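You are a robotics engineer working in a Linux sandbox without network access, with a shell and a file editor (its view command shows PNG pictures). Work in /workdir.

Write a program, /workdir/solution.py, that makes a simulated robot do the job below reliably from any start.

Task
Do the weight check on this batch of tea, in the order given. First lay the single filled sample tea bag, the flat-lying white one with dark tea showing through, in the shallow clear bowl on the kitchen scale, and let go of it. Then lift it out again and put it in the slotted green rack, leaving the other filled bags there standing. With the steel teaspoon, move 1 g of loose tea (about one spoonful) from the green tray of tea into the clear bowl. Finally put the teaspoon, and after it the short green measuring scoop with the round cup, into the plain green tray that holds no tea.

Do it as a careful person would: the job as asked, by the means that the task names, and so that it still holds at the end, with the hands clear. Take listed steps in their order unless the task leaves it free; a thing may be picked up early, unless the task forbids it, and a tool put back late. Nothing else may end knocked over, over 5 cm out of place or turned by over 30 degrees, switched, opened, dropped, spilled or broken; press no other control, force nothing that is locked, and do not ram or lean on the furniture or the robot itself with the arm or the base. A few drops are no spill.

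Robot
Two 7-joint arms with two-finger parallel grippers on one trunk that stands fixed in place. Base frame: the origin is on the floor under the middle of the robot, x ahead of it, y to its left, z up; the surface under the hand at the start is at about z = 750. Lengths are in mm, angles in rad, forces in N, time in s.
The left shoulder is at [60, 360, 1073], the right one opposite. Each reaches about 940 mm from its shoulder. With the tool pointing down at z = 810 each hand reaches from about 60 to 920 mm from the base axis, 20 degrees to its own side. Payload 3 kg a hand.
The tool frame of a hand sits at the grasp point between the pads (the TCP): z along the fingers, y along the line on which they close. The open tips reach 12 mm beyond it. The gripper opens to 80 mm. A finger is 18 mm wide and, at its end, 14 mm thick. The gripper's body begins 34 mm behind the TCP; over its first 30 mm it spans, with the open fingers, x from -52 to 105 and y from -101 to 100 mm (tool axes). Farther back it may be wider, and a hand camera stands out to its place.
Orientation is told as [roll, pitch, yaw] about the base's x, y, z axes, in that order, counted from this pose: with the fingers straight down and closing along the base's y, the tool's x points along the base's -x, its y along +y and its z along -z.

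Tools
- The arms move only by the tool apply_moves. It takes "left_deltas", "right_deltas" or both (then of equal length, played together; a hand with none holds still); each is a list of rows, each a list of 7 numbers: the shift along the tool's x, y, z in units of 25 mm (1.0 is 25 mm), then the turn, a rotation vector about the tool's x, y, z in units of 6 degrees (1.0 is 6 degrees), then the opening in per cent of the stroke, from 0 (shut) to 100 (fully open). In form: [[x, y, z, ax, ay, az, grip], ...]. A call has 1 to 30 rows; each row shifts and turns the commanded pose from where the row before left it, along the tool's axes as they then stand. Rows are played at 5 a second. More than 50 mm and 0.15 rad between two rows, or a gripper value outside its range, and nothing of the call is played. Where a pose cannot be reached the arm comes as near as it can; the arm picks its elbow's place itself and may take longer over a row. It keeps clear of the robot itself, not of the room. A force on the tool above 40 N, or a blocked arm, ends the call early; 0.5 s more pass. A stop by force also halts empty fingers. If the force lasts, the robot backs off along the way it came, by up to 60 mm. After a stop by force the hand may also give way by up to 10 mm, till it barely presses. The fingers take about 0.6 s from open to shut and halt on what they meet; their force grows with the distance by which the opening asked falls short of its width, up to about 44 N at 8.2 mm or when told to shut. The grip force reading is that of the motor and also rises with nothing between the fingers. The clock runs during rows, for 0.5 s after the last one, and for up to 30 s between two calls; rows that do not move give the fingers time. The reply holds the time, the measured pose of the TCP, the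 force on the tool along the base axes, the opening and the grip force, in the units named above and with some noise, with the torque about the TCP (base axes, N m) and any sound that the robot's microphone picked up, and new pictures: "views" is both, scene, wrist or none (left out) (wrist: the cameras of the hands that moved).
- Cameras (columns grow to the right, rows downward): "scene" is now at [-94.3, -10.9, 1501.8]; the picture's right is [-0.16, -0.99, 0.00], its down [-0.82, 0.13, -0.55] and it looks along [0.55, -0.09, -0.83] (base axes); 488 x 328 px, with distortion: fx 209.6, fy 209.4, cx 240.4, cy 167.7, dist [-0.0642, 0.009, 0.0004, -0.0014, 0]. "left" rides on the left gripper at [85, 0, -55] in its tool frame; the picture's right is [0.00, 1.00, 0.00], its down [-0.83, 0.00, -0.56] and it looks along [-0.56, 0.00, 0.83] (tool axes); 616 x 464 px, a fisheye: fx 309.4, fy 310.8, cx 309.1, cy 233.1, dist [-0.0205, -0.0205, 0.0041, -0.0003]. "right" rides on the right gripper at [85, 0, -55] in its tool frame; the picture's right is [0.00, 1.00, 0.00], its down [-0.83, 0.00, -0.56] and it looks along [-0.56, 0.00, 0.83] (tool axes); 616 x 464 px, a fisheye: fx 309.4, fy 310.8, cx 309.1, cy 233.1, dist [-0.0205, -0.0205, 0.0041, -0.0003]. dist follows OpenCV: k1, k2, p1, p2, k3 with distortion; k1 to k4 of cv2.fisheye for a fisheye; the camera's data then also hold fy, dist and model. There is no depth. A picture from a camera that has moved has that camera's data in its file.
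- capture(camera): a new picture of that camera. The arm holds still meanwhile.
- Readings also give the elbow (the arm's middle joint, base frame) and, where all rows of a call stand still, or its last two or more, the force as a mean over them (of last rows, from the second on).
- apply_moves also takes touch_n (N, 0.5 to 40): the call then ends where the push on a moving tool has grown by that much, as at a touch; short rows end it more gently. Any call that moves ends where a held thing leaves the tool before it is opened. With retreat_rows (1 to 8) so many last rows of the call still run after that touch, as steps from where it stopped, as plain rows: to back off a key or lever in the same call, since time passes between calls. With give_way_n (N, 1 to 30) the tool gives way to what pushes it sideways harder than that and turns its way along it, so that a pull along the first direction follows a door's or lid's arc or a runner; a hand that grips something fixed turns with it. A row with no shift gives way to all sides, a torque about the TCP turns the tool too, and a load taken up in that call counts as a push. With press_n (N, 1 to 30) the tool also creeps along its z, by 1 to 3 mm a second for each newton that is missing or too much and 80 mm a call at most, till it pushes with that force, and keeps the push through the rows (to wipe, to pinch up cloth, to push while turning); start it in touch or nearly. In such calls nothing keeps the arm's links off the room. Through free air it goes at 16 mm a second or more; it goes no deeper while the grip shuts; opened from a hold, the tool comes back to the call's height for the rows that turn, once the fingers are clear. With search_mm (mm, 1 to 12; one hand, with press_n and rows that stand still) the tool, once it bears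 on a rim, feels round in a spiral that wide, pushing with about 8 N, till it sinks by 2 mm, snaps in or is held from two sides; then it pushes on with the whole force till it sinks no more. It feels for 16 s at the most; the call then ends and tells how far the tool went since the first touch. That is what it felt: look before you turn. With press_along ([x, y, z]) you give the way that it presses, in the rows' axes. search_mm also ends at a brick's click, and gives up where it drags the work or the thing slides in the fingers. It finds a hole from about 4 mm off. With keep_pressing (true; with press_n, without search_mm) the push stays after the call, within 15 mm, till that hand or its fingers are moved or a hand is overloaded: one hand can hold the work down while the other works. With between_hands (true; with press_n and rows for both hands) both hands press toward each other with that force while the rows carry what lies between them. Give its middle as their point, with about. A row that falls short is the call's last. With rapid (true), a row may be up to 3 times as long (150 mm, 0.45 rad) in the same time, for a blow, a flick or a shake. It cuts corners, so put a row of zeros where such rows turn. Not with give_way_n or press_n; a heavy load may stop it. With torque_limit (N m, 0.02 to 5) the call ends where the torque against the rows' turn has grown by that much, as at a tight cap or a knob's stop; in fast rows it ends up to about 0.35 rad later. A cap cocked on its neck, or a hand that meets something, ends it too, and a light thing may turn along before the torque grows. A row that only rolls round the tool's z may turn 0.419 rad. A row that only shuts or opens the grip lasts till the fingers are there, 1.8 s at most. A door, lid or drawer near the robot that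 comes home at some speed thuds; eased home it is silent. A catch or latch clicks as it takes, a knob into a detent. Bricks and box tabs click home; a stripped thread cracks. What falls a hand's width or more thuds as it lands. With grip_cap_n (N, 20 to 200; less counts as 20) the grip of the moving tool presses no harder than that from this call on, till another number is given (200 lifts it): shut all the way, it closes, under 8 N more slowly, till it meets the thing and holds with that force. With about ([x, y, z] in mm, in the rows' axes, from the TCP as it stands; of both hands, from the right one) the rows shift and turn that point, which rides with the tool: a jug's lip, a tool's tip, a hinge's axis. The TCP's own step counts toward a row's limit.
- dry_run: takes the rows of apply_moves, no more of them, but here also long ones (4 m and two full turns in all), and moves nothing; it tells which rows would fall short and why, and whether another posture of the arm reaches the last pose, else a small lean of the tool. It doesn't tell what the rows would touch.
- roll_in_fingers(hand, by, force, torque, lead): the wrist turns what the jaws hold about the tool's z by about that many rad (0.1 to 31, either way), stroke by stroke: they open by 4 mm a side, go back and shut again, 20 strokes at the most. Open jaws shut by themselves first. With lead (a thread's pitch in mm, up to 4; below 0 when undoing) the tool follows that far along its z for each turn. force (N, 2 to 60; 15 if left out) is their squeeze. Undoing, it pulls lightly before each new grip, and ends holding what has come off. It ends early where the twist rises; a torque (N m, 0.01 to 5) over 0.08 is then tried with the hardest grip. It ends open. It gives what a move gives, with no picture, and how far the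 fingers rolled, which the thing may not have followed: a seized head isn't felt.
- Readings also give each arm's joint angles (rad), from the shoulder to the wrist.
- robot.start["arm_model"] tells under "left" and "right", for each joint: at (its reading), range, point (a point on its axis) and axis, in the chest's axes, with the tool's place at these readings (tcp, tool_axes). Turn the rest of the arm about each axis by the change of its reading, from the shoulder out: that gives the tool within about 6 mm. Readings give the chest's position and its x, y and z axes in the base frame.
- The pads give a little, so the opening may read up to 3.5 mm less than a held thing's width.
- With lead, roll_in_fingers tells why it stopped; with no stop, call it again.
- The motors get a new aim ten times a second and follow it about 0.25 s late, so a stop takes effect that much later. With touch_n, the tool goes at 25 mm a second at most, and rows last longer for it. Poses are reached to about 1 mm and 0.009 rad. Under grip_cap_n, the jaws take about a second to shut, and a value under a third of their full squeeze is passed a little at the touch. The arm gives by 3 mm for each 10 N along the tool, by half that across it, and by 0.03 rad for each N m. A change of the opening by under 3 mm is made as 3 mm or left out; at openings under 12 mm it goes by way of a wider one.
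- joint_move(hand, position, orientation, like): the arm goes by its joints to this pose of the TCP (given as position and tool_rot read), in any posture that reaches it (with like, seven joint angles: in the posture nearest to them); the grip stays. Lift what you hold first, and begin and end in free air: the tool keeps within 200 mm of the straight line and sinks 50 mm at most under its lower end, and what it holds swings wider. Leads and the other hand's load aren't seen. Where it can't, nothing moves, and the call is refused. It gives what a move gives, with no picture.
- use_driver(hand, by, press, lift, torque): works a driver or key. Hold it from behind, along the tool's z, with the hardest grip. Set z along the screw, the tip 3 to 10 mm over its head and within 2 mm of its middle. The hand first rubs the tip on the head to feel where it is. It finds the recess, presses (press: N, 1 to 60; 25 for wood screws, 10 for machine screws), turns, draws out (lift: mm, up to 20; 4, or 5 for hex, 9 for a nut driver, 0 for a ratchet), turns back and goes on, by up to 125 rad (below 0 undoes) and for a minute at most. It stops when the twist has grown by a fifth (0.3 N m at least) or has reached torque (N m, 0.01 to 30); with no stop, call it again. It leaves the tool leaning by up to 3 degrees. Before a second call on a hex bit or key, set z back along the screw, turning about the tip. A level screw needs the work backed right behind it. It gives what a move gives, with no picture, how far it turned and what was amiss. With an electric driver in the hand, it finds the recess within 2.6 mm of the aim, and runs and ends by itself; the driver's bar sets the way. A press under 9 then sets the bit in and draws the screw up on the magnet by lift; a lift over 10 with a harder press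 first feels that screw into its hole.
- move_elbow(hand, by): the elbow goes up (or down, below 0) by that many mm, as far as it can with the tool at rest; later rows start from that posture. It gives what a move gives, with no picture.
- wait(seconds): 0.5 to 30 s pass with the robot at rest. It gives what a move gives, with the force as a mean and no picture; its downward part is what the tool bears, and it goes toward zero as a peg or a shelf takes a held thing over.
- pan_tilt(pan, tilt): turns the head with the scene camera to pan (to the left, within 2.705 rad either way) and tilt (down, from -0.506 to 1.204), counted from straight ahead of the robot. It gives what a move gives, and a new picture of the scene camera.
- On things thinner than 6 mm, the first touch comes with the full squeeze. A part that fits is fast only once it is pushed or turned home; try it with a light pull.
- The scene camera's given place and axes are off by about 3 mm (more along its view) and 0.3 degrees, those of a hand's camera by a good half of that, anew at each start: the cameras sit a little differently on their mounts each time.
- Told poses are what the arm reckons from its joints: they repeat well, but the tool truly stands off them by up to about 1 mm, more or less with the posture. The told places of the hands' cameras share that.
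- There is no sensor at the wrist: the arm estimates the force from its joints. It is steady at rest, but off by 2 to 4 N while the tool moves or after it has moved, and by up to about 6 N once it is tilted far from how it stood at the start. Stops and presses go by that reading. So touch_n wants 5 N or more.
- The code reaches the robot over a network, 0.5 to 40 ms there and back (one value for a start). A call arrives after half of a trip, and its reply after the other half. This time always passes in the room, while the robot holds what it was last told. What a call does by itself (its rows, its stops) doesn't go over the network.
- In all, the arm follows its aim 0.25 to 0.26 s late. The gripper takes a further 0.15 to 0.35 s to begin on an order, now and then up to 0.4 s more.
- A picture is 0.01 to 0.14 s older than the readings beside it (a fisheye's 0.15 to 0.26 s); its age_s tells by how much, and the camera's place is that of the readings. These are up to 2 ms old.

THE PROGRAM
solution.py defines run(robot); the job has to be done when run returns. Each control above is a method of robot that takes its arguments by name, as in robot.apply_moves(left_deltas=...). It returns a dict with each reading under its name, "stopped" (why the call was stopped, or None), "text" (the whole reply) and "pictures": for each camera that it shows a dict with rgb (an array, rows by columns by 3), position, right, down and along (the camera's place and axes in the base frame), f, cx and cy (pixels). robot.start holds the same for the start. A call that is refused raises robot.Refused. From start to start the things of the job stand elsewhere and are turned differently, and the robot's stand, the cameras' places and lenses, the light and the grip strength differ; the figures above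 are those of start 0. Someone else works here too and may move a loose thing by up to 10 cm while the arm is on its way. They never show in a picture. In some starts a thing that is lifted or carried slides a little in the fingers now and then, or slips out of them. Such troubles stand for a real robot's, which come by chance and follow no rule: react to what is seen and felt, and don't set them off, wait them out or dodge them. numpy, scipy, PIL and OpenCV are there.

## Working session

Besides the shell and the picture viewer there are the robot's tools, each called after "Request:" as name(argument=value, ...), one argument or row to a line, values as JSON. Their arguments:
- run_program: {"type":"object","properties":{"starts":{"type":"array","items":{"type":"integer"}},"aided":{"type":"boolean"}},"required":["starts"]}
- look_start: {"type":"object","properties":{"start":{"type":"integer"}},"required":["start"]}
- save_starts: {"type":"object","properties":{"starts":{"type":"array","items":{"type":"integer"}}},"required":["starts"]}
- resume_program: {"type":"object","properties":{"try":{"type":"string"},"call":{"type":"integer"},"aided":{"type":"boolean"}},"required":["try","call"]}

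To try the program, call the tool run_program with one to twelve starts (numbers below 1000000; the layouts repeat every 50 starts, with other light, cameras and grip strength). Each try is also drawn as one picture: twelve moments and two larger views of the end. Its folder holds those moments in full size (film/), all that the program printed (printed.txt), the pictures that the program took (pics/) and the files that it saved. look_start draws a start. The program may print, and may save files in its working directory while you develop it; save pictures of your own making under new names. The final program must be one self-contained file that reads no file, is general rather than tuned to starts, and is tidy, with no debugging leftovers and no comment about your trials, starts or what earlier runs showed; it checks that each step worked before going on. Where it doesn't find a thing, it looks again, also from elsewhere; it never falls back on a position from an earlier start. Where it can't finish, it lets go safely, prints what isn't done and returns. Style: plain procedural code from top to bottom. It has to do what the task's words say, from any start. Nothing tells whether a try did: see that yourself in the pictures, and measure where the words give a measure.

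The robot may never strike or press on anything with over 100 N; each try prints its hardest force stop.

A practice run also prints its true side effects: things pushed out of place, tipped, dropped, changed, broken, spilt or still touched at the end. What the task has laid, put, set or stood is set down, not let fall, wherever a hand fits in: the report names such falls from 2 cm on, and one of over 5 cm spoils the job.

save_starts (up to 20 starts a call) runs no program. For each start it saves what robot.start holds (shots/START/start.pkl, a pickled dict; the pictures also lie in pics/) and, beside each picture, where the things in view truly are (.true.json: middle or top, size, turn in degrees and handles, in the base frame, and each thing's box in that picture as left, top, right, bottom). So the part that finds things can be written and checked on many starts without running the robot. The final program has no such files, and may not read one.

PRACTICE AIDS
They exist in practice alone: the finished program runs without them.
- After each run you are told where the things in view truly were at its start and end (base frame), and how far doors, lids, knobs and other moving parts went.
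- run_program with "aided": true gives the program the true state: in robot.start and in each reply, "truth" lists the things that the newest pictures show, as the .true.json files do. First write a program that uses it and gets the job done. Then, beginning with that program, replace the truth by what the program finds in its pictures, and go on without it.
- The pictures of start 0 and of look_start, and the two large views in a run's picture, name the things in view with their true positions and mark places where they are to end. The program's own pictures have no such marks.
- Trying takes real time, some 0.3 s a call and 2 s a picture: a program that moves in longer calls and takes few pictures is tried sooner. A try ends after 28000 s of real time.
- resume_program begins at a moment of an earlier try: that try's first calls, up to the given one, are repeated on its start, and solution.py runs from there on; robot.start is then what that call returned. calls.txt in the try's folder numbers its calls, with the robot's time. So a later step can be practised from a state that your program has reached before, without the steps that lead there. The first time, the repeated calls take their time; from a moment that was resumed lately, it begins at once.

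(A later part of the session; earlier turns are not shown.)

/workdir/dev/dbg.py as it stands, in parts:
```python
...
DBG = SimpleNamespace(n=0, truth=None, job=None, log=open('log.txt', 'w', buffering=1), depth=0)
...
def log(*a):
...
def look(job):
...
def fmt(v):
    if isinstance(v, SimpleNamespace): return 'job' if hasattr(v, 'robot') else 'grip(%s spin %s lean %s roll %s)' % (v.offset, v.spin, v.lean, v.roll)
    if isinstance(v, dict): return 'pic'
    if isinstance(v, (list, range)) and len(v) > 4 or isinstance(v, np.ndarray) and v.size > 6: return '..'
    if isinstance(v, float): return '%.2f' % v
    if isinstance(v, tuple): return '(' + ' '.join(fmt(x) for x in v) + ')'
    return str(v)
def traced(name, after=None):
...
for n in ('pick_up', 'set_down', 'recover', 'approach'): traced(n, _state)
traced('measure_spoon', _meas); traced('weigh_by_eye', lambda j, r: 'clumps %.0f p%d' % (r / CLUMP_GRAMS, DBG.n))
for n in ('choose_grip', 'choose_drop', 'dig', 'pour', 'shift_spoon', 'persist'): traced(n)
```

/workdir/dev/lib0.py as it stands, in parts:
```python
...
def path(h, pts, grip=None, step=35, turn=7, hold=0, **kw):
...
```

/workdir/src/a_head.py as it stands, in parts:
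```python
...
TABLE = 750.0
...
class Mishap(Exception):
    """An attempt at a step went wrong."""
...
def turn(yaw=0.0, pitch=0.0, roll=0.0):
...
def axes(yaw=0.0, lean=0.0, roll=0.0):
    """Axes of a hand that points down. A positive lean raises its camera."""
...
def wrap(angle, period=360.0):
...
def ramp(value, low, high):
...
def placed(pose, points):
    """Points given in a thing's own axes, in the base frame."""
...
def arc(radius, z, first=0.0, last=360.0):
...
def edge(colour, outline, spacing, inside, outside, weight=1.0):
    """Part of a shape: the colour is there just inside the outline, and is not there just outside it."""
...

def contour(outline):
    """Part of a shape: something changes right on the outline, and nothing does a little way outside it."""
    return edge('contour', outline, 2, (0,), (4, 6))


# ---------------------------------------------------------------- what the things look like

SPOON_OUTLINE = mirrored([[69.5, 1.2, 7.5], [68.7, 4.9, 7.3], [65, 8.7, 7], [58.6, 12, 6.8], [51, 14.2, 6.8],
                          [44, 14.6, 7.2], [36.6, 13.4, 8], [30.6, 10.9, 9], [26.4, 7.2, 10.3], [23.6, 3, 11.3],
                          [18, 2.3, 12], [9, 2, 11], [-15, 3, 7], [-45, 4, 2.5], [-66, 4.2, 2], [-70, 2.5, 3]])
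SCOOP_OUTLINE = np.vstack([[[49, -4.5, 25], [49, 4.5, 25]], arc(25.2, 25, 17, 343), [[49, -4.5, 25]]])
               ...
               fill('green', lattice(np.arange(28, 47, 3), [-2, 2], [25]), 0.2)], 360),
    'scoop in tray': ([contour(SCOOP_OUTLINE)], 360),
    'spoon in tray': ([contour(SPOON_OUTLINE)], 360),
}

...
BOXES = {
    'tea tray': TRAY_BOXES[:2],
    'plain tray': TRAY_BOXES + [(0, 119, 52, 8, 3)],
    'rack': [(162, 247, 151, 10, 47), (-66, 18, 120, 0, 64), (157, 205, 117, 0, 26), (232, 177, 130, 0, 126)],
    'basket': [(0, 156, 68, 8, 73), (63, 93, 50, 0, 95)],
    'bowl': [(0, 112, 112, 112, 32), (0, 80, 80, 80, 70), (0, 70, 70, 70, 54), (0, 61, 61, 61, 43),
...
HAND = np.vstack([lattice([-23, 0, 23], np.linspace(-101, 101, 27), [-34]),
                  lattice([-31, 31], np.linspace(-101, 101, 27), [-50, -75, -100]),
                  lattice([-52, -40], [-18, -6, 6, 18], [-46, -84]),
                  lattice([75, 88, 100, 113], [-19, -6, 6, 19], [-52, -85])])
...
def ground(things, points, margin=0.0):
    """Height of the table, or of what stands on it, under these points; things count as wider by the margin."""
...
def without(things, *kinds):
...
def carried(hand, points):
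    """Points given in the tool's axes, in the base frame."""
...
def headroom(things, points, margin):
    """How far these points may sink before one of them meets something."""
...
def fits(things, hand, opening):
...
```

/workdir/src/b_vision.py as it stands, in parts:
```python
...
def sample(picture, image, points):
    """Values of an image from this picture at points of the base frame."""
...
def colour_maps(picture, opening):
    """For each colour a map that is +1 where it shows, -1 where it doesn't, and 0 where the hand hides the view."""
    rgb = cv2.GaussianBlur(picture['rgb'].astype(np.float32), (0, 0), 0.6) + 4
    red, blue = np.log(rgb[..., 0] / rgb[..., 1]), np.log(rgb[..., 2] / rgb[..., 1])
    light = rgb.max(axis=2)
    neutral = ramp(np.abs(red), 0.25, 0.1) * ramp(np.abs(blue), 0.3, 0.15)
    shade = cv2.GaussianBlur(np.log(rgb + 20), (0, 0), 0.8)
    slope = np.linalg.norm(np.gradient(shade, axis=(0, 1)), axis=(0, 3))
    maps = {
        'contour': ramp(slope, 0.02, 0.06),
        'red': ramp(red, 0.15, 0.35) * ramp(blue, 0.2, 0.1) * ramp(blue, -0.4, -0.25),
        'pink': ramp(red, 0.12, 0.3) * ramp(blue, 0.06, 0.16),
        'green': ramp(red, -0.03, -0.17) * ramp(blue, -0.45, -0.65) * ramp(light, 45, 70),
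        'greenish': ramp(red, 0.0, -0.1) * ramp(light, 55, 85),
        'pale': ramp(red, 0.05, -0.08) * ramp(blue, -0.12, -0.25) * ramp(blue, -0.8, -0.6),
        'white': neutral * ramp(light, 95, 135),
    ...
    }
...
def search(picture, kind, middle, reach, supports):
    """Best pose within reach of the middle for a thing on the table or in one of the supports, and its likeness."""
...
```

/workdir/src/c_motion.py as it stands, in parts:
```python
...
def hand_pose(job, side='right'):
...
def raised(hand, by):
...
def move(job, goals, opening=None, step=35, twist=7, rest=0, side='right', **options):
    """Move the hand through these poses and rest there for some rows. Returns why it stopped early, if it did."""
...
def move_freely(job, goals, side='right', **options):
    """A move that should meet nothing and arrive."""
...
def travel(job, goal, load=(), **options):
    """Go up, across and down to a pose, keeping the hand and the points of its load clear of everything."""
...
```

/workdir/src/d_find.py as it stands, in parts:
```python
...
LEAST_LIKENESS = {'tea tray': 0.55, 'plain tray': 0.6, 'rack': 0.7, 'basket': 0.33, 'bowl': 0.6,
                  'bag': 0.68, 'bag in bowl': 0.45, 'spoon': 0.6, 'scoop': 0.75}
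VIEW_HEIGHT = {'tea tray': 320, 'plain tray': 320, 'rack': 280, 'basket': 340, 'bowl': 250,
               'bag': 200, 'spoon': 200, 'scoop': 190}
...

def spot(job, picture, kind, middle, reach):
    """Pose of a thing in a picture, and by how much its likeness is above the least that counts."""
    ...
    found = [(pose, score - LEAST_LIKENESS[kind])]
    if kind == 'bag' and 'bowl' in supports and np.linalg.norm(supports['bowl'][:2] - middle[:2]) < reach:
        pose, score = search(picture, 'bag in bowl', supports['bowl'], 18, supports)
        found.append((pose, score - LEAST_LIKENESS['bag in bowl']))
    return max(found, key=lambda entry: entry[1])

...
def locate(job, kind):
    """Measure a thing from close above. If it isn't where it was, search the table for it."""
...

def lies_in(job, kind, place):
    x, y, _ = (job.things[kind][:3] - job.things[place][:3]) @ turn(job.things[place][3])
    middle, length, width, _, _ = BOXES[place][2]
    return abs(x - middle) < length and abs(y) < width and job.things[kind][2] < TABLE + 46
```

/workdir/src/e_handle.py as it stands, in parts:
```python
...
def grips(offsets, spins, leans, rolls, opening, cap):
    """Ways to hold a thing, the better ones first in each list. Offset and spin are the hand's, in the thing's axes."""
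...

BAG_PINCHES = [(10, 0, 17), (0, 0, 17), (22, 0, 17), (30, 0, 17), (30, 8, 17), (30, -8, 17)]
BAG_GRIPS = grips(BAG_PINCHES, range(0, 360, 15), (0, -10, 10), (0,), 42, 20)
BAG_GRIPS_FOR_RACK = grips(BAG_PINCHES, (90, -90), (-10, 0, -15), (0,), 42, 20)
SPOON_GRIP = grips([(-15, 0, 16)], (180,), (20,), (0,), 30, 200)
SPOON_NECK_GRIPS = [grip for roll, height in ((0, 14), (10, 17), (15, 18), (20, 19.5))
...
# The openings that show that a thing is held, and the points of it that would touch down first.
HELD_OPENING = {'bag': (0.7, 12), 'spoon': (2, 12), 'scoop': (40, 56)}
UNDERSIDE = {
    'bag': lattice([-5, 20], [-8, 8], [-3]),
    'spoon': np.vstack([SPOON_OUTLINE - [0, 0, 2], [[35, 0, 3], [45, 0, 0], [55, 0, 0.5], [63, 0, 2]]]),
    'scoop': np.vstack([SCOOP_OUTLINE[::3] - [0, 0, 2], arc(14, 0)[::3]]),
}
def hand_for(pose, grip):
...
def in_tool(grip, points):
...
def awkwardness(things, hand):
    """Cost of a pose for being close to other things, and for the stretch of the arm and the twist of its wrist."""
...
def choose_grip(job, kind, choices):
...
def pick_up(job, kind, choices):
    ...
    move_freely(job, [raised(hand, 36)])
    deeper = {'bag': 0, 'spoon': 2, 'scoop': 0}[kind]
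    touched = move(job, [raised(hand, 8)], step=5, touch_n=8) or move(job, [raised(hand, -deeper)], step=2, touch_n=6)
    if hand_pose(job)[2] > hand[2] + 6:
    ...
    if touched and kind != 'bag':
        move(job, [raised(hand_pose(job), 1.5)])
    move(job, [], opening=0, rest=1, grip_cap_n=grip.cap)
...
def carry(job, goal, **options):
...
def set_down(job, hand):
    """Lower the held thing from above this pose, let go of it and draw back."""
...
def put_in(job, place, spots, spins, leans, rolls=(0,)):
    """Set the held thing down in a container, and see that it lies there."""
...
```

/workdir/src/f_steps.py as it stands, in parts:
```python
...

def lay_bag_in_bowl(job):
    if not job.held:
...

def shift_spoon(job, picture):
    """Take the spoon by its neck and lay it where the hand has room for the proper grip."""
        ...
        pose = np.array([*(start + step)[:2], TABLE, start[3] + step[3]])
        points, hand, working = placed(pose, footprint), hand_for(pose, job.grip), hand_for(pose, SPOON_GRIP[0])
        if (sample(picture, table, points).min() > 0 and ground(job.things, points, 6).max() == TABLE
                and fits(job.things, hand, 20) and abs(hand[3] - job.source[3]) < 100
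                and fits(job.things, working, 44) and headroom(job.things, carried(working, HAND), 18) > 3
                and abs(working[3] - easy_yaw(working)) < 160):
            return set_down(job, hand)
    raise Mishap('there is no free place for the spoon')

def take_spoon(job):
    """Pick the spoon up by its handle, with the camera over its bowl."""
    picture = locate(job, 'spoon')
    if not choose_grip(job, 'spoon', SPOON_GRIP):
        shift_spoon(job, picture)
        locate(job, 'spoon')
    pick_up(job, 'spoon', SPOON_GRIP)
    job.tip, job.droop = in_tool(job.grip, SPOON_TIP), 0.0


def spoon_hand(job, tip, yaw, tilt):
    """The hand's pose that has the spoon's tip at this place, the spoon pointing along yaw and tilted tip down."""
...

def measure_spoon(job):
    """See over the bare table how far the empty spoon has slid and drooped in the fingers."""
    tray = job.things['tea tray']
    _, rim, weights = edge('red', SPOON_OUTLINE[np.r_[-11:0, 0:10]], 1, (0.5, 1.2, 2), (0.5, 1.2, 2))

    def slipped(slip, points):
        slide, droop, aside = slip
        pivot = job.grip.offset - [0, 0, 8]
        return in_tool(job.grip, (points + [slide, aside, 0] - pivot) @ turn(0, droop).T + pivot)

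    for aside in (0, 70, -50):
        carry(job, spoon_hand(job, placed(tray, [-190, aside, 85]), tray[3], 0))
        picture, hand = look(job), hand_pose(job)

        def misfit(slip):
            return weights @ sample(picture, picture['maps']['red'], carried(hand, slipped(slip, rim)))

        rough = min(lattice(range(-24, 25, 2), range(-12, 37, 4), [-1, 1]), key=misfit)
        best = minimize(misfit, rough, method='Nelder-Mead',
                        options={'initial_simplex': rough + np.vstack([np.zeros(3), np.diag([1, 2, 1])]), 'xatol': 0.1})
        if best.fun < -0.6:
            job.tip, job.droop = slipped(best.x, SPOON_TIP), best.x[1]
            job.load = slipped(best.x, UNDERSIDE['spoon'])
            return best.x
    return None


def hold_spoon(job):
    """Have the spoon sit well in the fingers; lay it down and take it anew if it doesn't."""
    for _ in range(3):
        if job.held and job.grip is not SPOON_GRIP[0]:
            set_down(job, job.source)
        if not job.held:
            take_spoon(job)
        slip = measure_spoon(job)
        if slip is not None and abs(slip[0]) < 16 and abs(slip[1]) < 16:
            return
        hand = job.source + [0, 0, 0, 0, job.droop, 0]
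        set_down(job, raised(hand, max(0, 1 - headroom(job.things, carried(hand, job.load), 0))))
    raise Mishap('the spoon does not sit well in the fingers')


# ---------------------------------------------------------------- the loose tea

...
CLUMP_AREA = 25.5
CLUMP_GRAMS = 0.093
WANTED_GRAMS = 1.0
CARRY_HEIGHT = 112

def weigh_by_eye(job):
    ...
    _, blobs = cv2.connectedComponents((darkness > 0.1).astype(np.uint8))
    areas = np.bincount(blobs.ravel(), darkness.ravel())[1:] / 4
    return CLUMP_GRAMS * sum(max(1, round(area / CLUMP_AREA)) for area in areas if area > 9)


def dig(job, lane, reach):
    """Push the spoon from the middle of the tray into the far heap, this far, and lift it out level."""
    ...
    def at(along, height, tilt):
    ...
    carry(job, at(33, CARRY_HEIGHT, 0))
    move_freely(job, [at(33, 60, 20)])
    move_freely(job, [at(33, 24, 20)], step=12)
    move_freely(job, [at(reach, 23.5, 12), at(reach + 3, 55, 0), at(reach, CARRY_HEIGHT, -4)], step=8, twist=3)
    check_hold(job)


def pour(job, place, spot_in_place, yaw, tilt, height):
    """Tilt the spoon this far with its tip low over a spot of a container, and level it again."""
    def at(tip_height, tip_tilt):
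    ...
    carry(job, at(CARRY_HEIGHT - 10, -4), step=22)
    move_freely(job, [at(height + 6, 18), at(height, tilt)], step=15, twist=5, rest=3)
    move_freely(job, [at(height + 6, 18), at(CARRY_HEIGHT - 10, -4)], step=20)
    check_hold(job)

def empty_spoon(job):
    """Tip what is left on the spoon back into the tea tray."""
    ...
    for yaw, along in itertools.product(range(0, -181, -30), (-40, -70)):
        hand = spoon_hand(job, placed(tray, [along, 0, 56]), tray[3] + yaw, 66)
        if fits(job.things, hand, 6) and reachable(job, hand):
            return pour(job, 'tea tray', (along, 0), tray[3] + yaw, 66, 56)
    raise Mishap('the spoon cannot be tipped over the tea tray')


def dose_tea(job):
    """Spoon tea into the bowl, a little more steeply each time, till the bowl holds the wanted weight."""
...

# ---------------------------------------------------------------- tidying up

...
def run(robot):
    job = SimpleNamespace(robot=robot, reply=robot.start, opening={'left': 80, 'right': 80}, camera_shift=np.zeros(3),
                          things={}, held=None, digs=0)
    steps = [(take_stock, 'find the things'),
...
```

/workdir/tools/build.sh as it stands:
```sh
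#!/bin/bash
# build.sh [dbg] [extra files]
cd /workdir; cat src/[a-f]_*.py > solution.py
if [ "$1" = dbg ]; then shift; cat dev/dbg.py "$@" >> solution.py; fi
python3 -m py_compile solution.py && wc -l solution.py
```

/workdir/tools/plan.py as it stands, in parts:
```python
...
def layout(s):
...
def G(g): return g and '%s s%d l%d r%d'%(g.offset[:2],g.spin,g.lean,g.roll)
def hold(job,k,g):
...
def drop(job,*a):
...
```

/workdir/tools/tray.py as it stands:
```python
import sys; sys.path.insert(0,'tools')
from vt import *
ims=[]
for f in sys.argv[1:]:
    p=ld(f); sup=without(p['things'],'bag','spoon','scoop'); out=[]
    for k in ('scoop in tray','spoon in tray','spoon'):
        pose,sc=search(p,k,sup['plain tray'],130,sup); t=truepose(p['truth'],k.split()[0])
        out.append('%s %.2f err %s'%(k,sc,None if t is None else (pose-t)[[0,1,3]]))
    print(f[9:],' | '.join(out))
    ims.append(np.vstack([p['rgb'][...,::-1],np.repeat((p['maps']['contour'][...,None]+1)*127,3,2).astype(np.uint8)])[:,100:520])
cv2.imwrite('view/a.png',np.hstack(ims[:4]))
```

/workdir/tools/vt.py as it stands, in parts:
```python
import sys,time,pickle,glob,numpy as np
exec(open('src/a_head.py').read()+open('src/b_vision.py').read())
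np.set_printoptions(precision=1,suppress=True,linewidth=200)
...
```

```bash
cd /workdir && python3 tools/tray.py runs/012_start0/p035* runs/012_start1/p039* runs/012_start7/p058* runs/012_start0/p030* runs/012_start1/p034* runs/012_start7/p053* runs/012_start7/p018* runs/012_start7/p054* runs/012_start0/p031* runs/012_start1/p035* runs/012_start7/p070*
```

```text
start0/p035_locate.pkl scoop in tray 0.69 err [-0.3 -0.3 -1.2] | spoon in tray 0.52 err [-1.2 -1.2  0.7] | spoon 0.61 err [ 1.  -1.2 -0.6]
start1/p039_locate.pkl scoop in tray 0.58 err [ -1.1  -0.8 -17.2] | spoon in tray 0.56 err [ -55.    73.4 -178.4] | spoon 0.59 err [ 1.5 -0.2 -0.8]
start7/p058_locate.pkl scoop in tray 0.72 err [-0.6  2.  -0.5] | spoon in tray 0.60 err [ 0.4  1.8 -0.2] | spoon 0.56 err [ 1.2  1.5 -3.1]
start0/p030_locate.pkl scoop in tray 0.34 err [ 283.6  365.3 -338.2] | spoon in tray 0.56 err [-9.  -1.6 -1.2] | spoon 0.67 err [ 0.4 -0.8 -0.8]
start1/p034_locate.pkl scoop in tray 0.37 err [371.2 261.  144. ] | spoon in tray 0.71 err [ 3.5  0.8 -0.5] | spoon 0.60 err [ 1.6 -0.2 -0.9]
start7/p053_locate.pkl scoop in tray 0.35 err [282.9 415.2  95.3] | spoon in tray 0.62 err [-1.5  1.5 -0.6] | spoon 0.65 err [ 1.2  0.5 -2.7]
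start7/p018_locate.pkl scoop in tray 0.26 err [ 361.4  339.8 -250.4] | spoon in tray 0.47 err [ 149.9  138.1 -262. ] | spoon 0.26 err [ 85.7 174.7 -78.2]
start7/p054_locate.pkl scoop in tray 0.24 err [359.1 339.5  75.4] | spoon in tray 0.72 err [-0.6  1.3 -0.9] | spoon 0.61 err [ 0.3  0.2 -3.1]
start0/p031_locate.pkl scoop in tray 0.16 err [354.4 293.3 -48.9] | spoon in tray 0.74 err [ 1.3 -1.1 -0.2] | spoon 0.68 err [-0.2 -1.4 -0.9]
start1/p035_locate.pkl scoop in tray 0.43 err [ 258.4  276.6 -146.7] | spoon in tray 0.80 err [ 2.6  0.2 -1. ] | spoon 0.59 err [ 0.5 -0.4 -1.1]
start7/p070_locate.pkl scoop in tray 0.50 err [0.8 1.1 1.4] | spoon in tray 0.74 err [-0.7  1.2 -1. ] | spoon 0.62 err [ 0.3 -0.1 -3.1]
```

View /workdir/view/a.png

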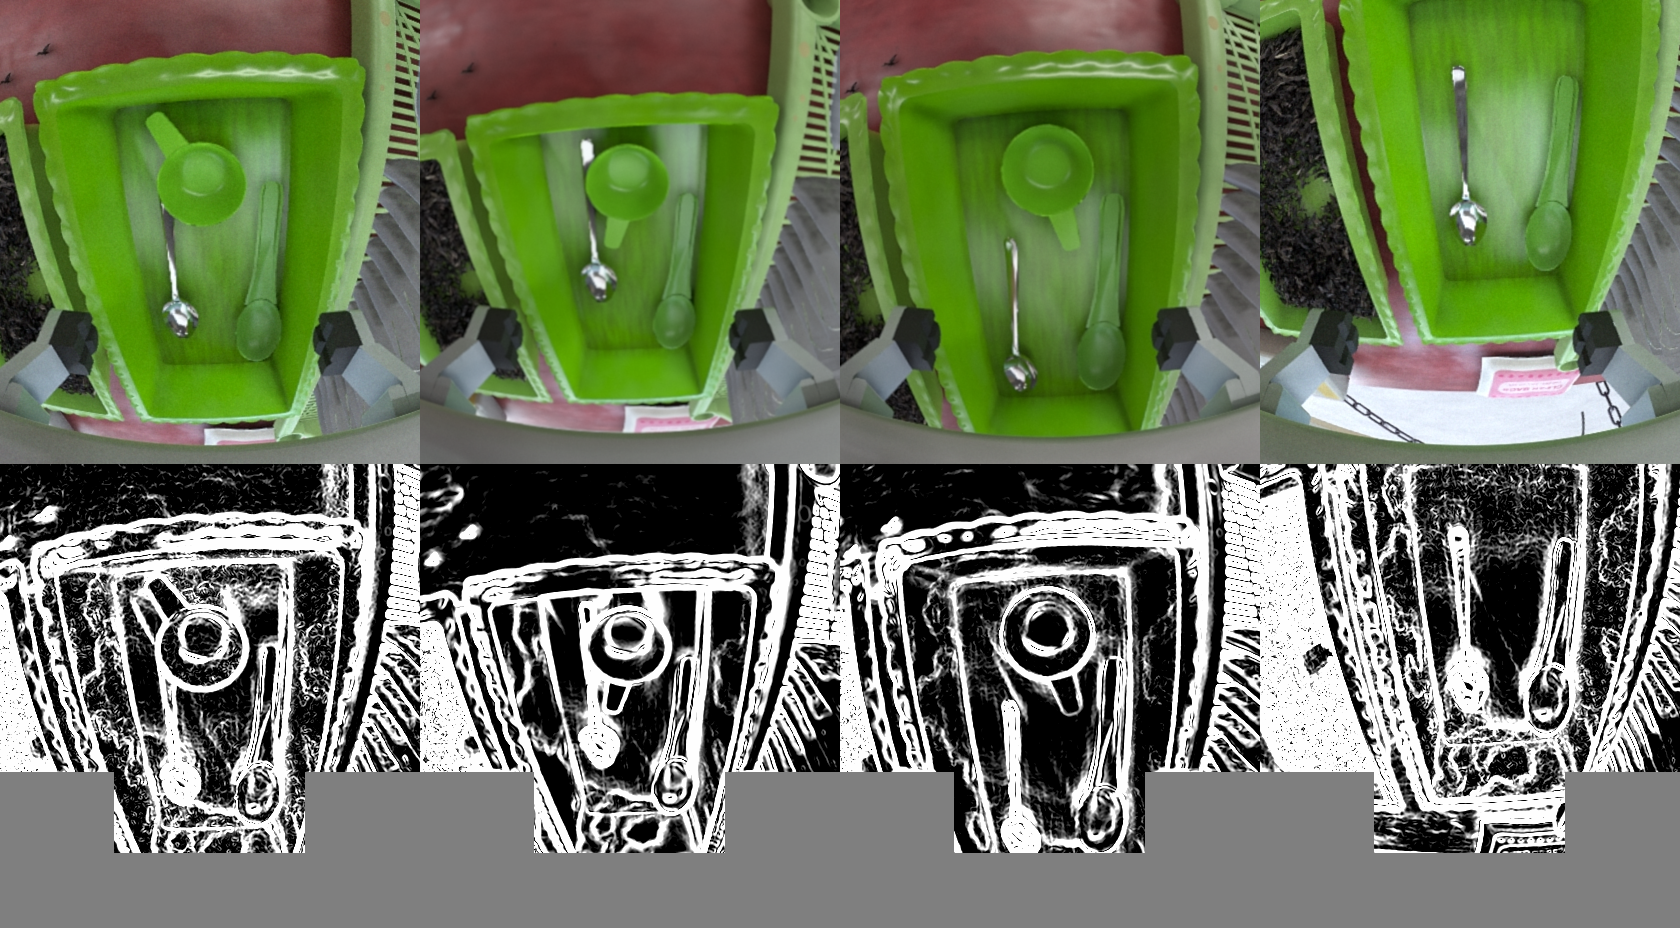

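```bash
cd /workdir && python3 - <<'E'
s=open('src/a_head.py').read()
i=s.index('def contour(outline)'); j=s.index('# ---------------------------------------------------------------- what the things look like')
s=s[:i]+s[j:]
s=s.replace('''    'scoop in tray': ([contour(SCOOP_OUTLINE)], 360),
    'spoon in tray': ([contour(SPOON_OUTLINE)], 360),
''','''    'spoon in tray': ([edge('not green', SPOON_OUTLINE, 2, (1.2, 2.2), (1.5, 4, 7))], 360),
    'scoop in tray': ([edge('contour', arc(25.2, 25), 2, (0,), (-6, -4, 4))], 1),
''')
open('src/a_head.py','w').write(s)
s=open('src/b_vision.py').read()
s=s.replace('''        'dark': ''','''        'not green': ramp(red, -0.3, -0.1) * ramp(red, 0.42, 0.2),
        'dark': ''')
s=s.replace("ramp(slope, 0.02, 0.06)","ramp(slope, 0.02, 0.08)")
open('src/b_vision.py','w').write(s)
E
python3 tools/tray.py runs/012_start0/p035* runs/012_start1/p039* runs/012_start7/p058* runs/012_start0/p030* runs/012_start1/p034* runs/012_start7/p053* runs/012_start7/p018* runs/012_start7/p054* runs/012_start0/p031* runs/012_start1/p035* runs/012_start7/p070*
```

```text
start0/p035_locate.pkl scoop in tray 0.73 err [ -1.1  -0.3 147. ] | spoon in tray 0.62 err [ 0.9 -0.8 -0.4] | spoon 0.61 err [ 1.  -1.2 -0.6]
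start1/p039_locate.pkl scoop in tray 0.73 err [-1.3 -0.3 13. ] | spoon in tray 0.58 err [ 1.6 -0.1 -0.8] | spoon 0.59 err [ 1.5 -0.2 -0.8]
start7/p058_locate.pkl scoop in tray 0.89 err [ -0.7   1.9 -18. ] | spoon in tray 0.59 err [-0.1  1.9 -1.9] | spoon 0.56 err [ 1.2  1.5 -3.1]
start0/p030_locate.pkl scoop in tray 0.23 err [ 352.4  304.6 -167. ] | spoon in tray 0.74 err [ 0.5 -0.5 -0.5] | spoon 0.67 err [ 0.4 -0.8 -0.8]
start1/p034_locate.pkl scoop in tray 0.15 err [211.  241.9  22. ] | spoon in tray 0.69 err [ 1.8  0.3 -0.7] | spoon 0.60 err [ 1.6 -0.2 -0.9]
start7/p053_locate.pkl scoop in tray 0.22 err [360.  415.5 -69. ] | spoon in tray 0.76 err [ 0.5  1.4 -1.3] | spoon 0.65 err [ 1.2  0.5 -2.7]
start7/p018_locate.pkl scoop in tray 0.31 err [297.9 424.8 -69. ] | spoon in tray 0.28 err [ 83.4 -40.8   2.6] | spoon 0.26 err [ 85.7 174.7 -78.2]
start7/p054_locate.pkl scoop in tray 0.28 err [299.3 425.9 -69. ] | spoon in tray 0.55 err [-0.1  0.4 -2.8] | spoon 0.61 err [ 0.3  0.2 -3.1]
start0/p031_locate.pkl scoop in tray 0.22 err [ 148.2  316.8 -167. ] | spoon in tray 0.69 err [ 0.6 -1.2 -0.7] | spoon 0.68 err [-0.2 -1.4 -0.9]
start1/p035_locate.pkl scoop in tray 0.15 err [358.9 304.1  22. ] | spoon in tray 0.61 err [ 1.3  0.1 -0.6] | spoon 0.59 err [ 0.5 -0.4 -1.1]
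start7/p070_locate.pkl scoop in tray 0.71 err [  0.4   1.2 -18. ] | spoon in tray 0.58 err [-0.1  0.1 -2.9] | spoon 0.62 err [ 0.3 -0.1 -3.1]
```

```bash
cd /workdir && cat > /tmp/by.py <<'E'
import sys; sys.argv=['x']; sys.path.insert(0,'tools')
from plan import *
th=layout(15); others=without(th,'bag')
for yaw in range(-180,180,15):
    out=[]
    for dy in (0,-5):
        pose=np.array([*(th['bowl'][:2]+[0,dy]),785,yaw])
        G_=[(g,hand_for(pose,g)) for g in BAG_GRIPS_FOR_RACK]
        ok=[(g.cost+awkwardness(others,h),g,h) for g,h in G_ if fits(others,h,g.opening)]
        b=min(ok,key=lambda e:e[0]) if ok else None
        out.append('%2d %s'%(len(ok), b and '%.0f %s y%d'%(b[0],G(b[1]),b[2][3])))
    job=SimpleNamespace(things=dict(th),held=None); g=choose_grip(job,'bag',BAG_GRIPS); hold(job,'bag',g)
    h=drop(job,'bowl',[(0,0)],[g.spin+yaw],(g.lean,),(0,))
    print(yaw,out,G(g),h)
E
python3 /tmp/by.py
```

```text
   !! there is no room for the bag in the bowl
-180 [' 8 5 [10.  0.] s90 l-10 r0 y-89', ' 8 5 [10.  0.] s90 l-10 r0 y-90'] [30.  0.] s210 l-10 r0 None
   !! there is no room for the bag in the bowl
-165 [' 8 5 [10.  0.] s90 l-10 r0 y-75', ' 8 5 [10.  0.] s90 l-10 r0 y-75'] [30.  0.] s210 l-10 r0 None
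-150 [' 8 5 [10.  0.] s90 l-10 r0 y-60', ' 8 5 [10.  0.] s90 l-10 r0 y-60'] [30.  0.] s210 l-10 r0 [ 653. -379.  806.   60.  -10.    0.]
-135 [' 8 5 [10.  0.] s90 l-10 r0 y-44', ' 5 7 [0. 0.] s90 l-10 r0 y-45'] [30.  0.] s210 l-10 r0 [ 658. -385.  806.   75.  -10.    0.]
-120 [' 8 6 [10.  0.] s90 l-10 r0 y-30', ' 5 8 [0. 0.] s90 l-10 r0 y-30'] [30.  0.] s210 l-10 r0 [ 664. -390.  816.   90.  -10.    0.]
-105 [' 0 None', ' 0 None'] [30.  0.] s210 l-10 r0 [ 671. -393.  816.  105.  -10.    0.]
-90 [' 0 None', ' 0 None'] [30.  0.] s210 l-10 r0 [ 679. -394.  816.  120.  -10.    0.]
-75 [' 0 None', ' 0 None'] [30.  0.] s210 l-10 r0 [ 687. -393.  816.  135.  -10.    0.]
   !! there is no room for the bag in the bowl
-60 [' 0 None', ' 0 None'] [30.  0.] s210 l-10 r0 None
   !! there is no room for the bag in the bowl
-45 [' 6 18 [0. 0.] s90 l0 r0 y45', ' 5 18 [0. 0.] s90 l0 r0 y44'] [30.  0.] s210 l-10 r0 None
   !! there is no room for the bag in the bowl
-30 ['10 7 [0. 0.] s90 l-10 r0 y60', ' 9 7 [0. 0.] s90 l0 r0 y59'] [30.  0.] s210 l-10 r0 None
   !! there is no room for the bag in the bowl
-15 [' 8 8 [10.  0.] s90 l0 r0 y74', ' 8 8 [10.  0.] s90 l0 r0 y75'] [30.  0.] s210 l-10 r0 None
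0 [' 8 5 [10.  0.] s-90 l-10 r0 y-90', ' 8 5 [10.  0.] s-90 l-10 r0 y-90'] [30.  0.] s210 l-10 r0 [ 709. -364.  811.  210.  -10.    0.]
15 [' 8 5 [10.  0.] s-90 l-10 r0 y-75', ' 8 5 [10.  0.] s-90 l-10 r0 y-75'] [30.  0.] s210 l-10 r0 [ 708. -356.  806. -135.  -10.    0.]
30 [' 8 5 [10.  0.] s-90 l-10 r0 y-60', ' 8 5 [10.  0.] s-90 l-10 r0 y-60'] [30.  0.] s210 l-10 r0 [ 705. -349.  806. -120.  -10.    0.]
45 [' 9 5 [10.  0.] s-90 l-10 r0 y-44', ' 8 5 [10.  0.] s-90 l-10 r0 y-44'] [30.  0.] s210 l-10 r0 [ 700. -343.  806. -105.  -10.    0.]
60 [' 8 6 [10.  0.] s-90 l-10 r0 y-30', ' 8 6 [10.  0.] s-90 l-10 r0 y-29'] [30.  0.] s210 l-10 r0 [ 694. -338.  806.  -90.  -10.    0.]
75 [' 2 13 [10.  0.] s-90 l-10 r0 y-15', ' 0 None'] [30.  0.] s210 l-10 r0 [ 687. -335.  806.  -75.  -10.    0.]
90 [' 6 15 [10.  0.] s-90 l-10 r0 y0', ' 0 None'] [30.  0.] s210 l-10 r0 [ 679. -334.  806.  -60.  -10.    0.]
105 [' 2 19 [10.  0.] s90 l-10 r0 y194', ' 0 None'] [30.  0.] s210 l-10 r0 [ 671. -335.  806.  -45.  -10.    0.]
120 [' 4 16 [10.  0.] s-90 l0 r0 y30', ' 2 23 [10.  0.] s90 l-10 r0 y210'] [30.  0.] s210 l-10 r0 [ 664. -338.  806.  -30.  -10.    0.]
135 [' 9 8 [10.  0.] s-90 l0 r0 y44', ' 8 16 [10.  0.] s-90 l0 r0 y44'] [30.  0.] s210 l-10 r0 [ 658. -343.  806.  -15.  -10.    0.]
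150 ['10 4 [10.  0.] s-90 l0 r0 y60', '10 5 [10.  0.] s-90 l-10 r0 y59'] [30.  0.] s210 l-10 r0 [ 653. -349.  806.   -0.  -10.    0.]
165 [' 9 8 [10.  0.] s-90 l0 r0 y75', ' 8 8 [10.  0.] s-90 l0 r0 y75'] [30.  0.] s210 l-10 r0 [ 650. -356.  806.   15.  -10.    0.]
```

```bash
cd /workdir && python3 - <<'E'
def sub(f,*pairs):
    s=open(f).read()
    for a,b in pairs:
        assert a in s,(f,a)
        s=s.replace(a,b)
    open(f,'w').write(s)
sub('src/d_find.py',
("""                  'bag': 0.68, 'bag in bowl': 0.45, 'spoon': 0.6, 'scoop': 0.75}
""","""                  'bag': 0.68, 'bag in bowl': 0.45, 'spoon': 0.6, 'spoon in tray': 0.47, 'scoop': 0.75,
                  'scoop in tray': 0.52}
# Where a thing looks different: the container, the shape to look for there, and how far from its middle.
LOOKS_INSIDE = {'bag': ('bowl', 'bag in bowl', 18), 'spoon': ('plain tray', 'spoon in tray', 90),
                'scoop': ('plain tray', 'scoop in tray', 110)}
"""),
("""    if kind == 'bag' and 'bowl' in supports and np.linalg.norm(supports['bowl'][:2] - middle[:2]) < reach:
        pose, score = search(picture, 'bag in bowl', supports['bowl'], 18, supports)
        found.append((pose, score - LEAST_LIKENESS['bag in bowl']))
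""","""    place, shape, spread = LOOKS_INSIDE.get(kind, (None, None, None))
    if place in supports and np.linalg.norm(supports[place][:2] - middle[:2]) < reach:
        pose, score = search(picture, shape, supports[place], spread, supports)
        if inside(pose, place, supports):
            found.append((pose, score - LEAST_LIKENESS[shape]))
"""),
("""

def lies_in(job, kind, place):
    x, y, _ = (job.things[kind][:3] - job.things[place][:3]) @ turn(job.things[place][3])
    middle, length, width, _, _ = BOXES[place][2]
    return abs(x - middle) < length and abs(y) < width and job.things[kind][2] < TABLE + 46
""",""),
("""def spot(""","""def inside(pose, place, things):
    x, y, _ = (pose[:3] - things[place][:3]) @ turn(things[place][3])
    middle, length, width, _, _ = BOXES[place][2]
    return abs(x - middle) < length and abs(y) < width and pose[2] < TABLE + 46


def lies_in(job, kind, place):
    return inside(job.things[kind], place, job.things)


def spot("""))
sub('src/e_handle.py',
("BAG_PINCHES = [(10, 0, 17), (0, 0, 17), (22, 0, 17), (30, 0, 17), (30, 8, 17), (30, -8, 17)]",
 "BAG_PINCHES = [(10, 0, 17), (0, 0, 17), (22, 0, 17), (30, 0, 17), (30, 8, 17), (30, -8, 17), (-12, 0, 17), (-24, 0, 17)]"),
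("SPOON_GRIP = grips([(-15, 0, 16)], (180,), (20,), (0,), 30, 200)",
 "SPOON_GRIPS = {roll: grips([(-15, 0, 16 + abs(roll) / 5)], (180,), (20,), (roll,), 30 - abs(roll), 200) for roll in (-10, 0, 10)}\nSPOON_GRIP = SPOON_GRIPS[0][0]"),
("'spoon': (2, 12)","'spoon': (1, 12)"),
("""    deeper = {'bag': 0, 'spoon': 2, 'scoop': 0}[kind]
""","""    deeper = 4 if kind == 'spoon' else 0
"""),
("raised(hand_pose(job), 1.5)])","raised(hand_pose(job), 1.2)])"),
)
s=open('src/f_steps.py').read()
i=s.index('def lay_bag_in_bowl'); j=s.index('def shift_spoon')
s=s[:i]+'''def put_in_bowl(job):
    """Lay the held bag in the bowl, turned so that there is room to take it again the way the rack needs it."""
    def can_be_taken(yaw):
        pose = np.array([*job.things['bowl'][:2], ground(job.things, job.things['bowl'][:3]), yaw])
        return any(fits(job.things, hand_for(pose, grip), grip.opening) for grip in BAG_GRIPS_FOR_RACK[:12])

    good = {yaw for yaw in range(0, 360, 15) if can_be_taken(yaw)}
    yaws = [yaw for yaw in good if {(yaw - 15) % 360, (yaw + 15) % 360} <= good] or range(0, 360, 15)
    put_in(job, 'bowl', [(0, 0)], [job.grip.spin + yaw for yaw in yaws], (job.grip.lean,))


def lay_bag_in_bowl(job):
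    if not job.held:
        locate(job, 'bag')
        if lies_in(job, 'bag', 'bowl'):
            return
        pick_up(job, 'bag', BAG_GRIPS)
    put_in_bowl(job)


def put_bag_in_rack(job):
    """The bag is laid crosswise on the strip of floor in front of the standing bags."""
    if not job.held:
        locate(job, 'rack')
        locate(job, 'bag')
        if lies_in(job, 'bag', 'rack'):
            return
        pick_up(job, 'bag', BAG_GRIPS_FOR_RACK if choose_grip(job, 'bag', BAG_GRIPS_FOR_RACK) else BAG_GRIPS)
    if abs(wrap(job.grip.spin)) != 90:
        put_in_bowl(job)
        pick_up(job, 'bag', BAG_GRIPS_FOR_RACK)
    put_in(job, 'rack', [(0, -45), (0, -57), (0, -20)], (0,), (-10, -14, -18), (0, 5, 10))


# ---------------------------------------------------------------- the teaspoon

SPOON_TIP = np.array([70.0, 0.0, 7.5])


'''+s[j:]
open('src/f_steps.py','w').write(s)
sub('src/f_steps.py',
("""        points, hand, working = placed(pose, footprint), hand_for(pose, job.grip), hand_for(pose, SPOON_GRIP[0])
""","""        points, hand, working = placed(pose, footprint), hand_for(pose, job.grip), hand_for(pose, SPOON_GRIP)
"""),
("""                and fits(job.things, working, 44) and headroom(job.things, carried(working, HAND), 18) > 3
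""","""                and fits(job.things, working, 44) and headroom(job.things, carried(working, HAND), 18) > 3
                and all(fits(job.things, hand_for(pose, grip), grip.opening) for grip, in SPOON_GRIPS.values())
"""),
('''def take_spoon(job):
    """Pick the spoon up by its handle, with the camera over its bowl."""
    picture = locate(job, 'spoon')
    if not choose_grip(job, 'spoon', SPOON_GRIP):
        shift_spoon(job, picture)
        locate(job, 'spoon')
    pick_up(job, 'spoon', SPOON_GRIP)
    job.tip, job.droop = in_tool(job.grip, SPOON_TIP), 0.0
''','''def take_spoon(job, roll):
    """Pick the spoon up by its handle, with the camera over its bowl and the hand rolled by this much."""
    picture = locate(job, 'spoon')
    if not choose_grip(job, 'spoon', SPOON_GRIPS[roll]):
        shift_spoon(job, picture)
        locate(job, 'spoon')
        roll = 0
    pick_up(job, 'spoon', SPOON_GRIPS[roll])
    job.grip, job.tip, job.droop = SPOON_GRIP, in_tool(SPOON_GRIP, SPOON_TIP), 0.0
'''))
s=open('src/f_steps.py').read()
i=s.index('def measure_spoon'); j=s.index('# ---------------------------------------------------------------- the loose tea')
s=s[:i]+'''def measure_spoon(job):
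    """See over the bare table how far the empty spoon has slid, drooped and rolled in the fingers."""
    tray = job.things['tea tray']
    _, rim, weights = edge('red', SPOON_OUTLINE[np.r_[-13:0, 0:12]], 1, (0.4, 1, 1.8), (0.4, 1, 1.8))

    def slipped(slip, points):
        slide, droop, roll, swing, aside = slip
        pivot, rotation = np.array([-15, 0, 7]), turn(0, droop - 8) @ turn(swing, 0, roll) @ turn(0, 8)
        return in_tool(job.grip, (points + [slide, 0, 0] - pivot) @ rotation.T + pivot + [0, aside, 0])

    for beside in (0, 70, -50):
        carry(job, spoon_hand(job, placed(tray, [-190, beside, 82]), tray[3], 0))
        picture, hand = look(job), hand_pose(job)

        def misfit(slip):
            return weights @ sample(picture, picture['maps']['red'], carried(hand, slipped(slip, rim)))

        def settled(roll):
            rough = min(itertools.product(range(-24, 25, 2), range(-12, 37, 4), [roll], [-roll / 8], [0]), key=misfit)
            simplex = rough + np.vstack([np.zeros(5), np.diag([1, 2, 5, 1, 1])])
            return minimize(misfit, rough, method='Nelder-Mead', options={'initial_simplex': simplex, 'xatol': 0.1})

        best = min(map(settled, (-16, 0, 16)), key=lambda result: result.fun)
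        if best.fun < -0.7:
            job.tip, job.droop = slipped(best.x, SPOON_TIP), best.x[1]
            job.load = slipped(best.x, UNDERSIDE['spoon'])
            return best.x[:3]
    return None


def lies_flat(job):
    """The flat handle is held by its edges. If it tips over in the fingers, they close on its thin side."""
    return job.reply['right_opening'] > 3.8


def hold_spoon(job):
    """Have the spoon sit well in the fingers; lay it down and take it anew if it doesn't.

    A spoon may lie rolled to one side. It is then taken with the hand rolled the same way, or it would tip over.
    """
    hand_roll = 0
    for _ in range(5):
        if job.held and job.grip is not SPOON_GRIP:
            set_down(job, job.source)
        if not job.held:
            take_spoon(job, hand_roll)
        slip = measure_spoon(job) if lies_flat(job) else None
        if slip is not None and np.all(np.abs(slip) < [16, 16, 12]):
            return
        hand_roll = 0 if slip is None else int(np.clip(10 * round((job.source[5] - slip[2]) / 16), -10, 10))
        hand = job.source + [0, 0, 0, 0, job.droop, 0]
        set_down(job, raised(hand, max(0, 1 - headroom(job.things, carried(hand, job.load), 0))))
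    raise Mishap('the spoon does not sit well in the fingers')


'''+s[j:]
i=s.index('def dose_tea'); j=s.index('# ---------------------------------------------------------------- tidying up')
s=s[:i]+'''def trickle(job, grams):
    """Tilt the spoon over the bowl, a little more steeply each time, till there is enough or the spoon is empty."""
    tilt = 10
    for spot_in_bowl in itertools.cycle([(0, -15), (0, 15), (-20, 0), (15, 0)]):
        if grams >= ENOUGH_GRAMS or tilt >= 58:
            return grams
        if not lies_flat(job):
            raise Mishap('the spoon has tipped over in the fingers')
        tilt = min(58, tilt + max(1.5, 6 * (WANTED_GRAMS - grams)) * (1 if 28 < tilt < 50 else 2.2))
        pour(job, 'bowl', spot_in_bowl, job.things['tea tray'][3], tilt)
        grams = weigh_by_eye(job)


def dose_tea(job):
    if not job.held:
        locate(job, 'tea tray')
        locate(job, 'plain tray')
    elif job.laden:
        empty_spoon(job)
    hold_spoon(job)
    grams = weigh_by_eye(job)
    while grams < ENOUGH_GRAMS:
        if job.digs == 9:
            raise Mishap('the spoon brings up too little tea')
        lane = (0, -30, 30)[job.digs % 3]
        dig(job, lane, (82 if grams < WANTED_GRAMS / 2 else 72) - (4 if lane else 0) + 9 * (job.digs // 3))
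        grams = trickle(job, grams)
        empty_spoon(job)
        hold_spoon(job)
    print(f'tea in the bowl: about {grams:.2f} g')


'''+s[j:]
open('src/f_steps.py','w').write(s)
sub('src/f_steps.py',
("CARRY_HEIGHT = 112","ENOUGH_GRAMS = 0.9\nCARRY_HEIGHT = 109\nPOUR_HEIGHT = 54"),
("""    areas = np.bincount(blobs.ravel(), darkness.ravel())[1:] / 4
    return CLUMP_GRAMS * sum(max(1, round(area / CLUMP_AREA)) for area in areas if area > 9)
""","""    areas = [darkness[blobs == blob].sum() / 4 for blob in np.unique(blobs[darkness > 0.75])]
    return CLUMP_GRAMS * sum(areas) / CLUMP_AREA
"""),
("""    move_freely(job, [at(33, 60, 20)])
    move_freely(job, [at(33, 24, 20)], step=12)
    move_freely(job, [at(reach, 23.5, 12), at(reach + 3, 55, 0), at(reach, CARRY_HEIGHT, -4)], step=8, twist=3)
""","""    job.digs, job.laden = job.digs + 1, True
    move_freely(job, [at(33, 57, 20)])
    move_freely(job, [at(33, 21, 20)], step=12)
    move_freely(job, [at(reach, 20.5, 12), at(reach + 3, 52, 0), at(reach, CARRY_HEIGHT, -4)], step=8, twist=3)
"""),
("def pour(job, place, spot_in_place, yaw, tilt, height):","def pour(job, place, spot_in_place, yaw, tilt):"),
("""    move_freely(job, [at(height + 6, 18), at(height, tilt)], step=15, twist=5, rest=3)
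    move_freely(job, [at(height + 6, 18), at(CARRY_HEIGHT - 10, -4)], step=20)
""","""    move_freely(job, [at(POUR_HEIGHT + 6, 14), at(POUR_HEIGHT, tilt)], step=15, twist=5, rest=3)
    move_freely(job, [at(POUR_HEIGHT + 6, 14), at(CARRY_HEIGHT - 10, -4)], step=20)
"""),
("[along, 0, 56]","[along, 0, POUR_HEIGHT]"),
("""            return pour(job, 'tea tray', (along, 0), tray[3] + yaw, 66, 56)
""","""            pour(job, 'tea tray', (along, 0), tray[3] + yaw, 66)
            job.laden = False
            return
"""),
("held=None, digs=0)","held=None, digs=0, laden=False)"),
)
sub('dev/dbg.py',
("""    pivot = job.grip.offset - [0, 0, 8]
    mine = in_tool(job.grip, (np.array([r[0], r[2], 7]) - pivot) @ turn(0, r[1]).T + pivot)
    return 'p%d true-mine %s truetilt %s mytilt %.1f open %.1f' % (DBG.n, (t[0][:3] - h[:3]) @ axes(*h[3:]) - mine, t[1], 20 + r[1] - h[4], job.reply['right_opening'])
""","""    return 'p%d truetilt %s mytilt %.1f open %.1f' % (DBG.n, t[1], 20 + r[1] - h[4], job.reply['right_opening'])
"""),
("'clumps %.0f p%d'","'clumps %.1f p%d'"),
("""    if isinstance(v, dict): return 'pic'
""","""    if isinstance(v, dict): return 'pic'
    if callable(v): return v.__name__
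    if isinstance(v, list) and v and isinstance(v[0], SimpleNamespace): return '..'
    if isinstance(v, str) and v.startswith('stopped'): return v[:70]
"""))
E
cat > dev/scale.py <<'E'


# ---- dev only: switch the scale on and picture its display after each weighing
WANTED_GRAMS, ENOUGH_GRAMS = 1.0, 1.75
def lay_bag_in_bowl(job):
    b = job.things['bowl']
    travel(job, [b[0] - 84, b[1] + 60, 840, 180, 30, 0], opening=40)
    move(job, [[b[0] - 84, b[1] + 60, 800, 180, 30, 0]])
    move(job, [[b[0] - 84, b[1] + 60, 783, 180, 30, 0]], step=4, touch_n=8)
    move(job, [[b[0] - 100, b[1] + 60, 860, 180, 30, 0]])
def put_bag_in_rack(job): pass
def stow_spoon(job): pass
def stow_scoop(job): pass
_weigh = weigh_by_eye
def weigh_by_eye(job):
    g = _weigh(job)
    if abs(g - getattr(job, 'lastg', -1)) > 0.04:
        b = job.things['bowl']; h = hand_pose(job)
        carry(job, spoon_hand(job, b[:3] + [-20, 58, 100], 0, -8), step=22); move(job, [], rest=8)
        display(job, g); carry(job, h, step=22)
    job.lastg = g
    return g
def display(job, g):
    look(job); log('DISPLAY p%d %.2f' % (DBG.n, g))
E
tools/build.sh dbg dev/scale.py
```

```text
1067 solution.py
```

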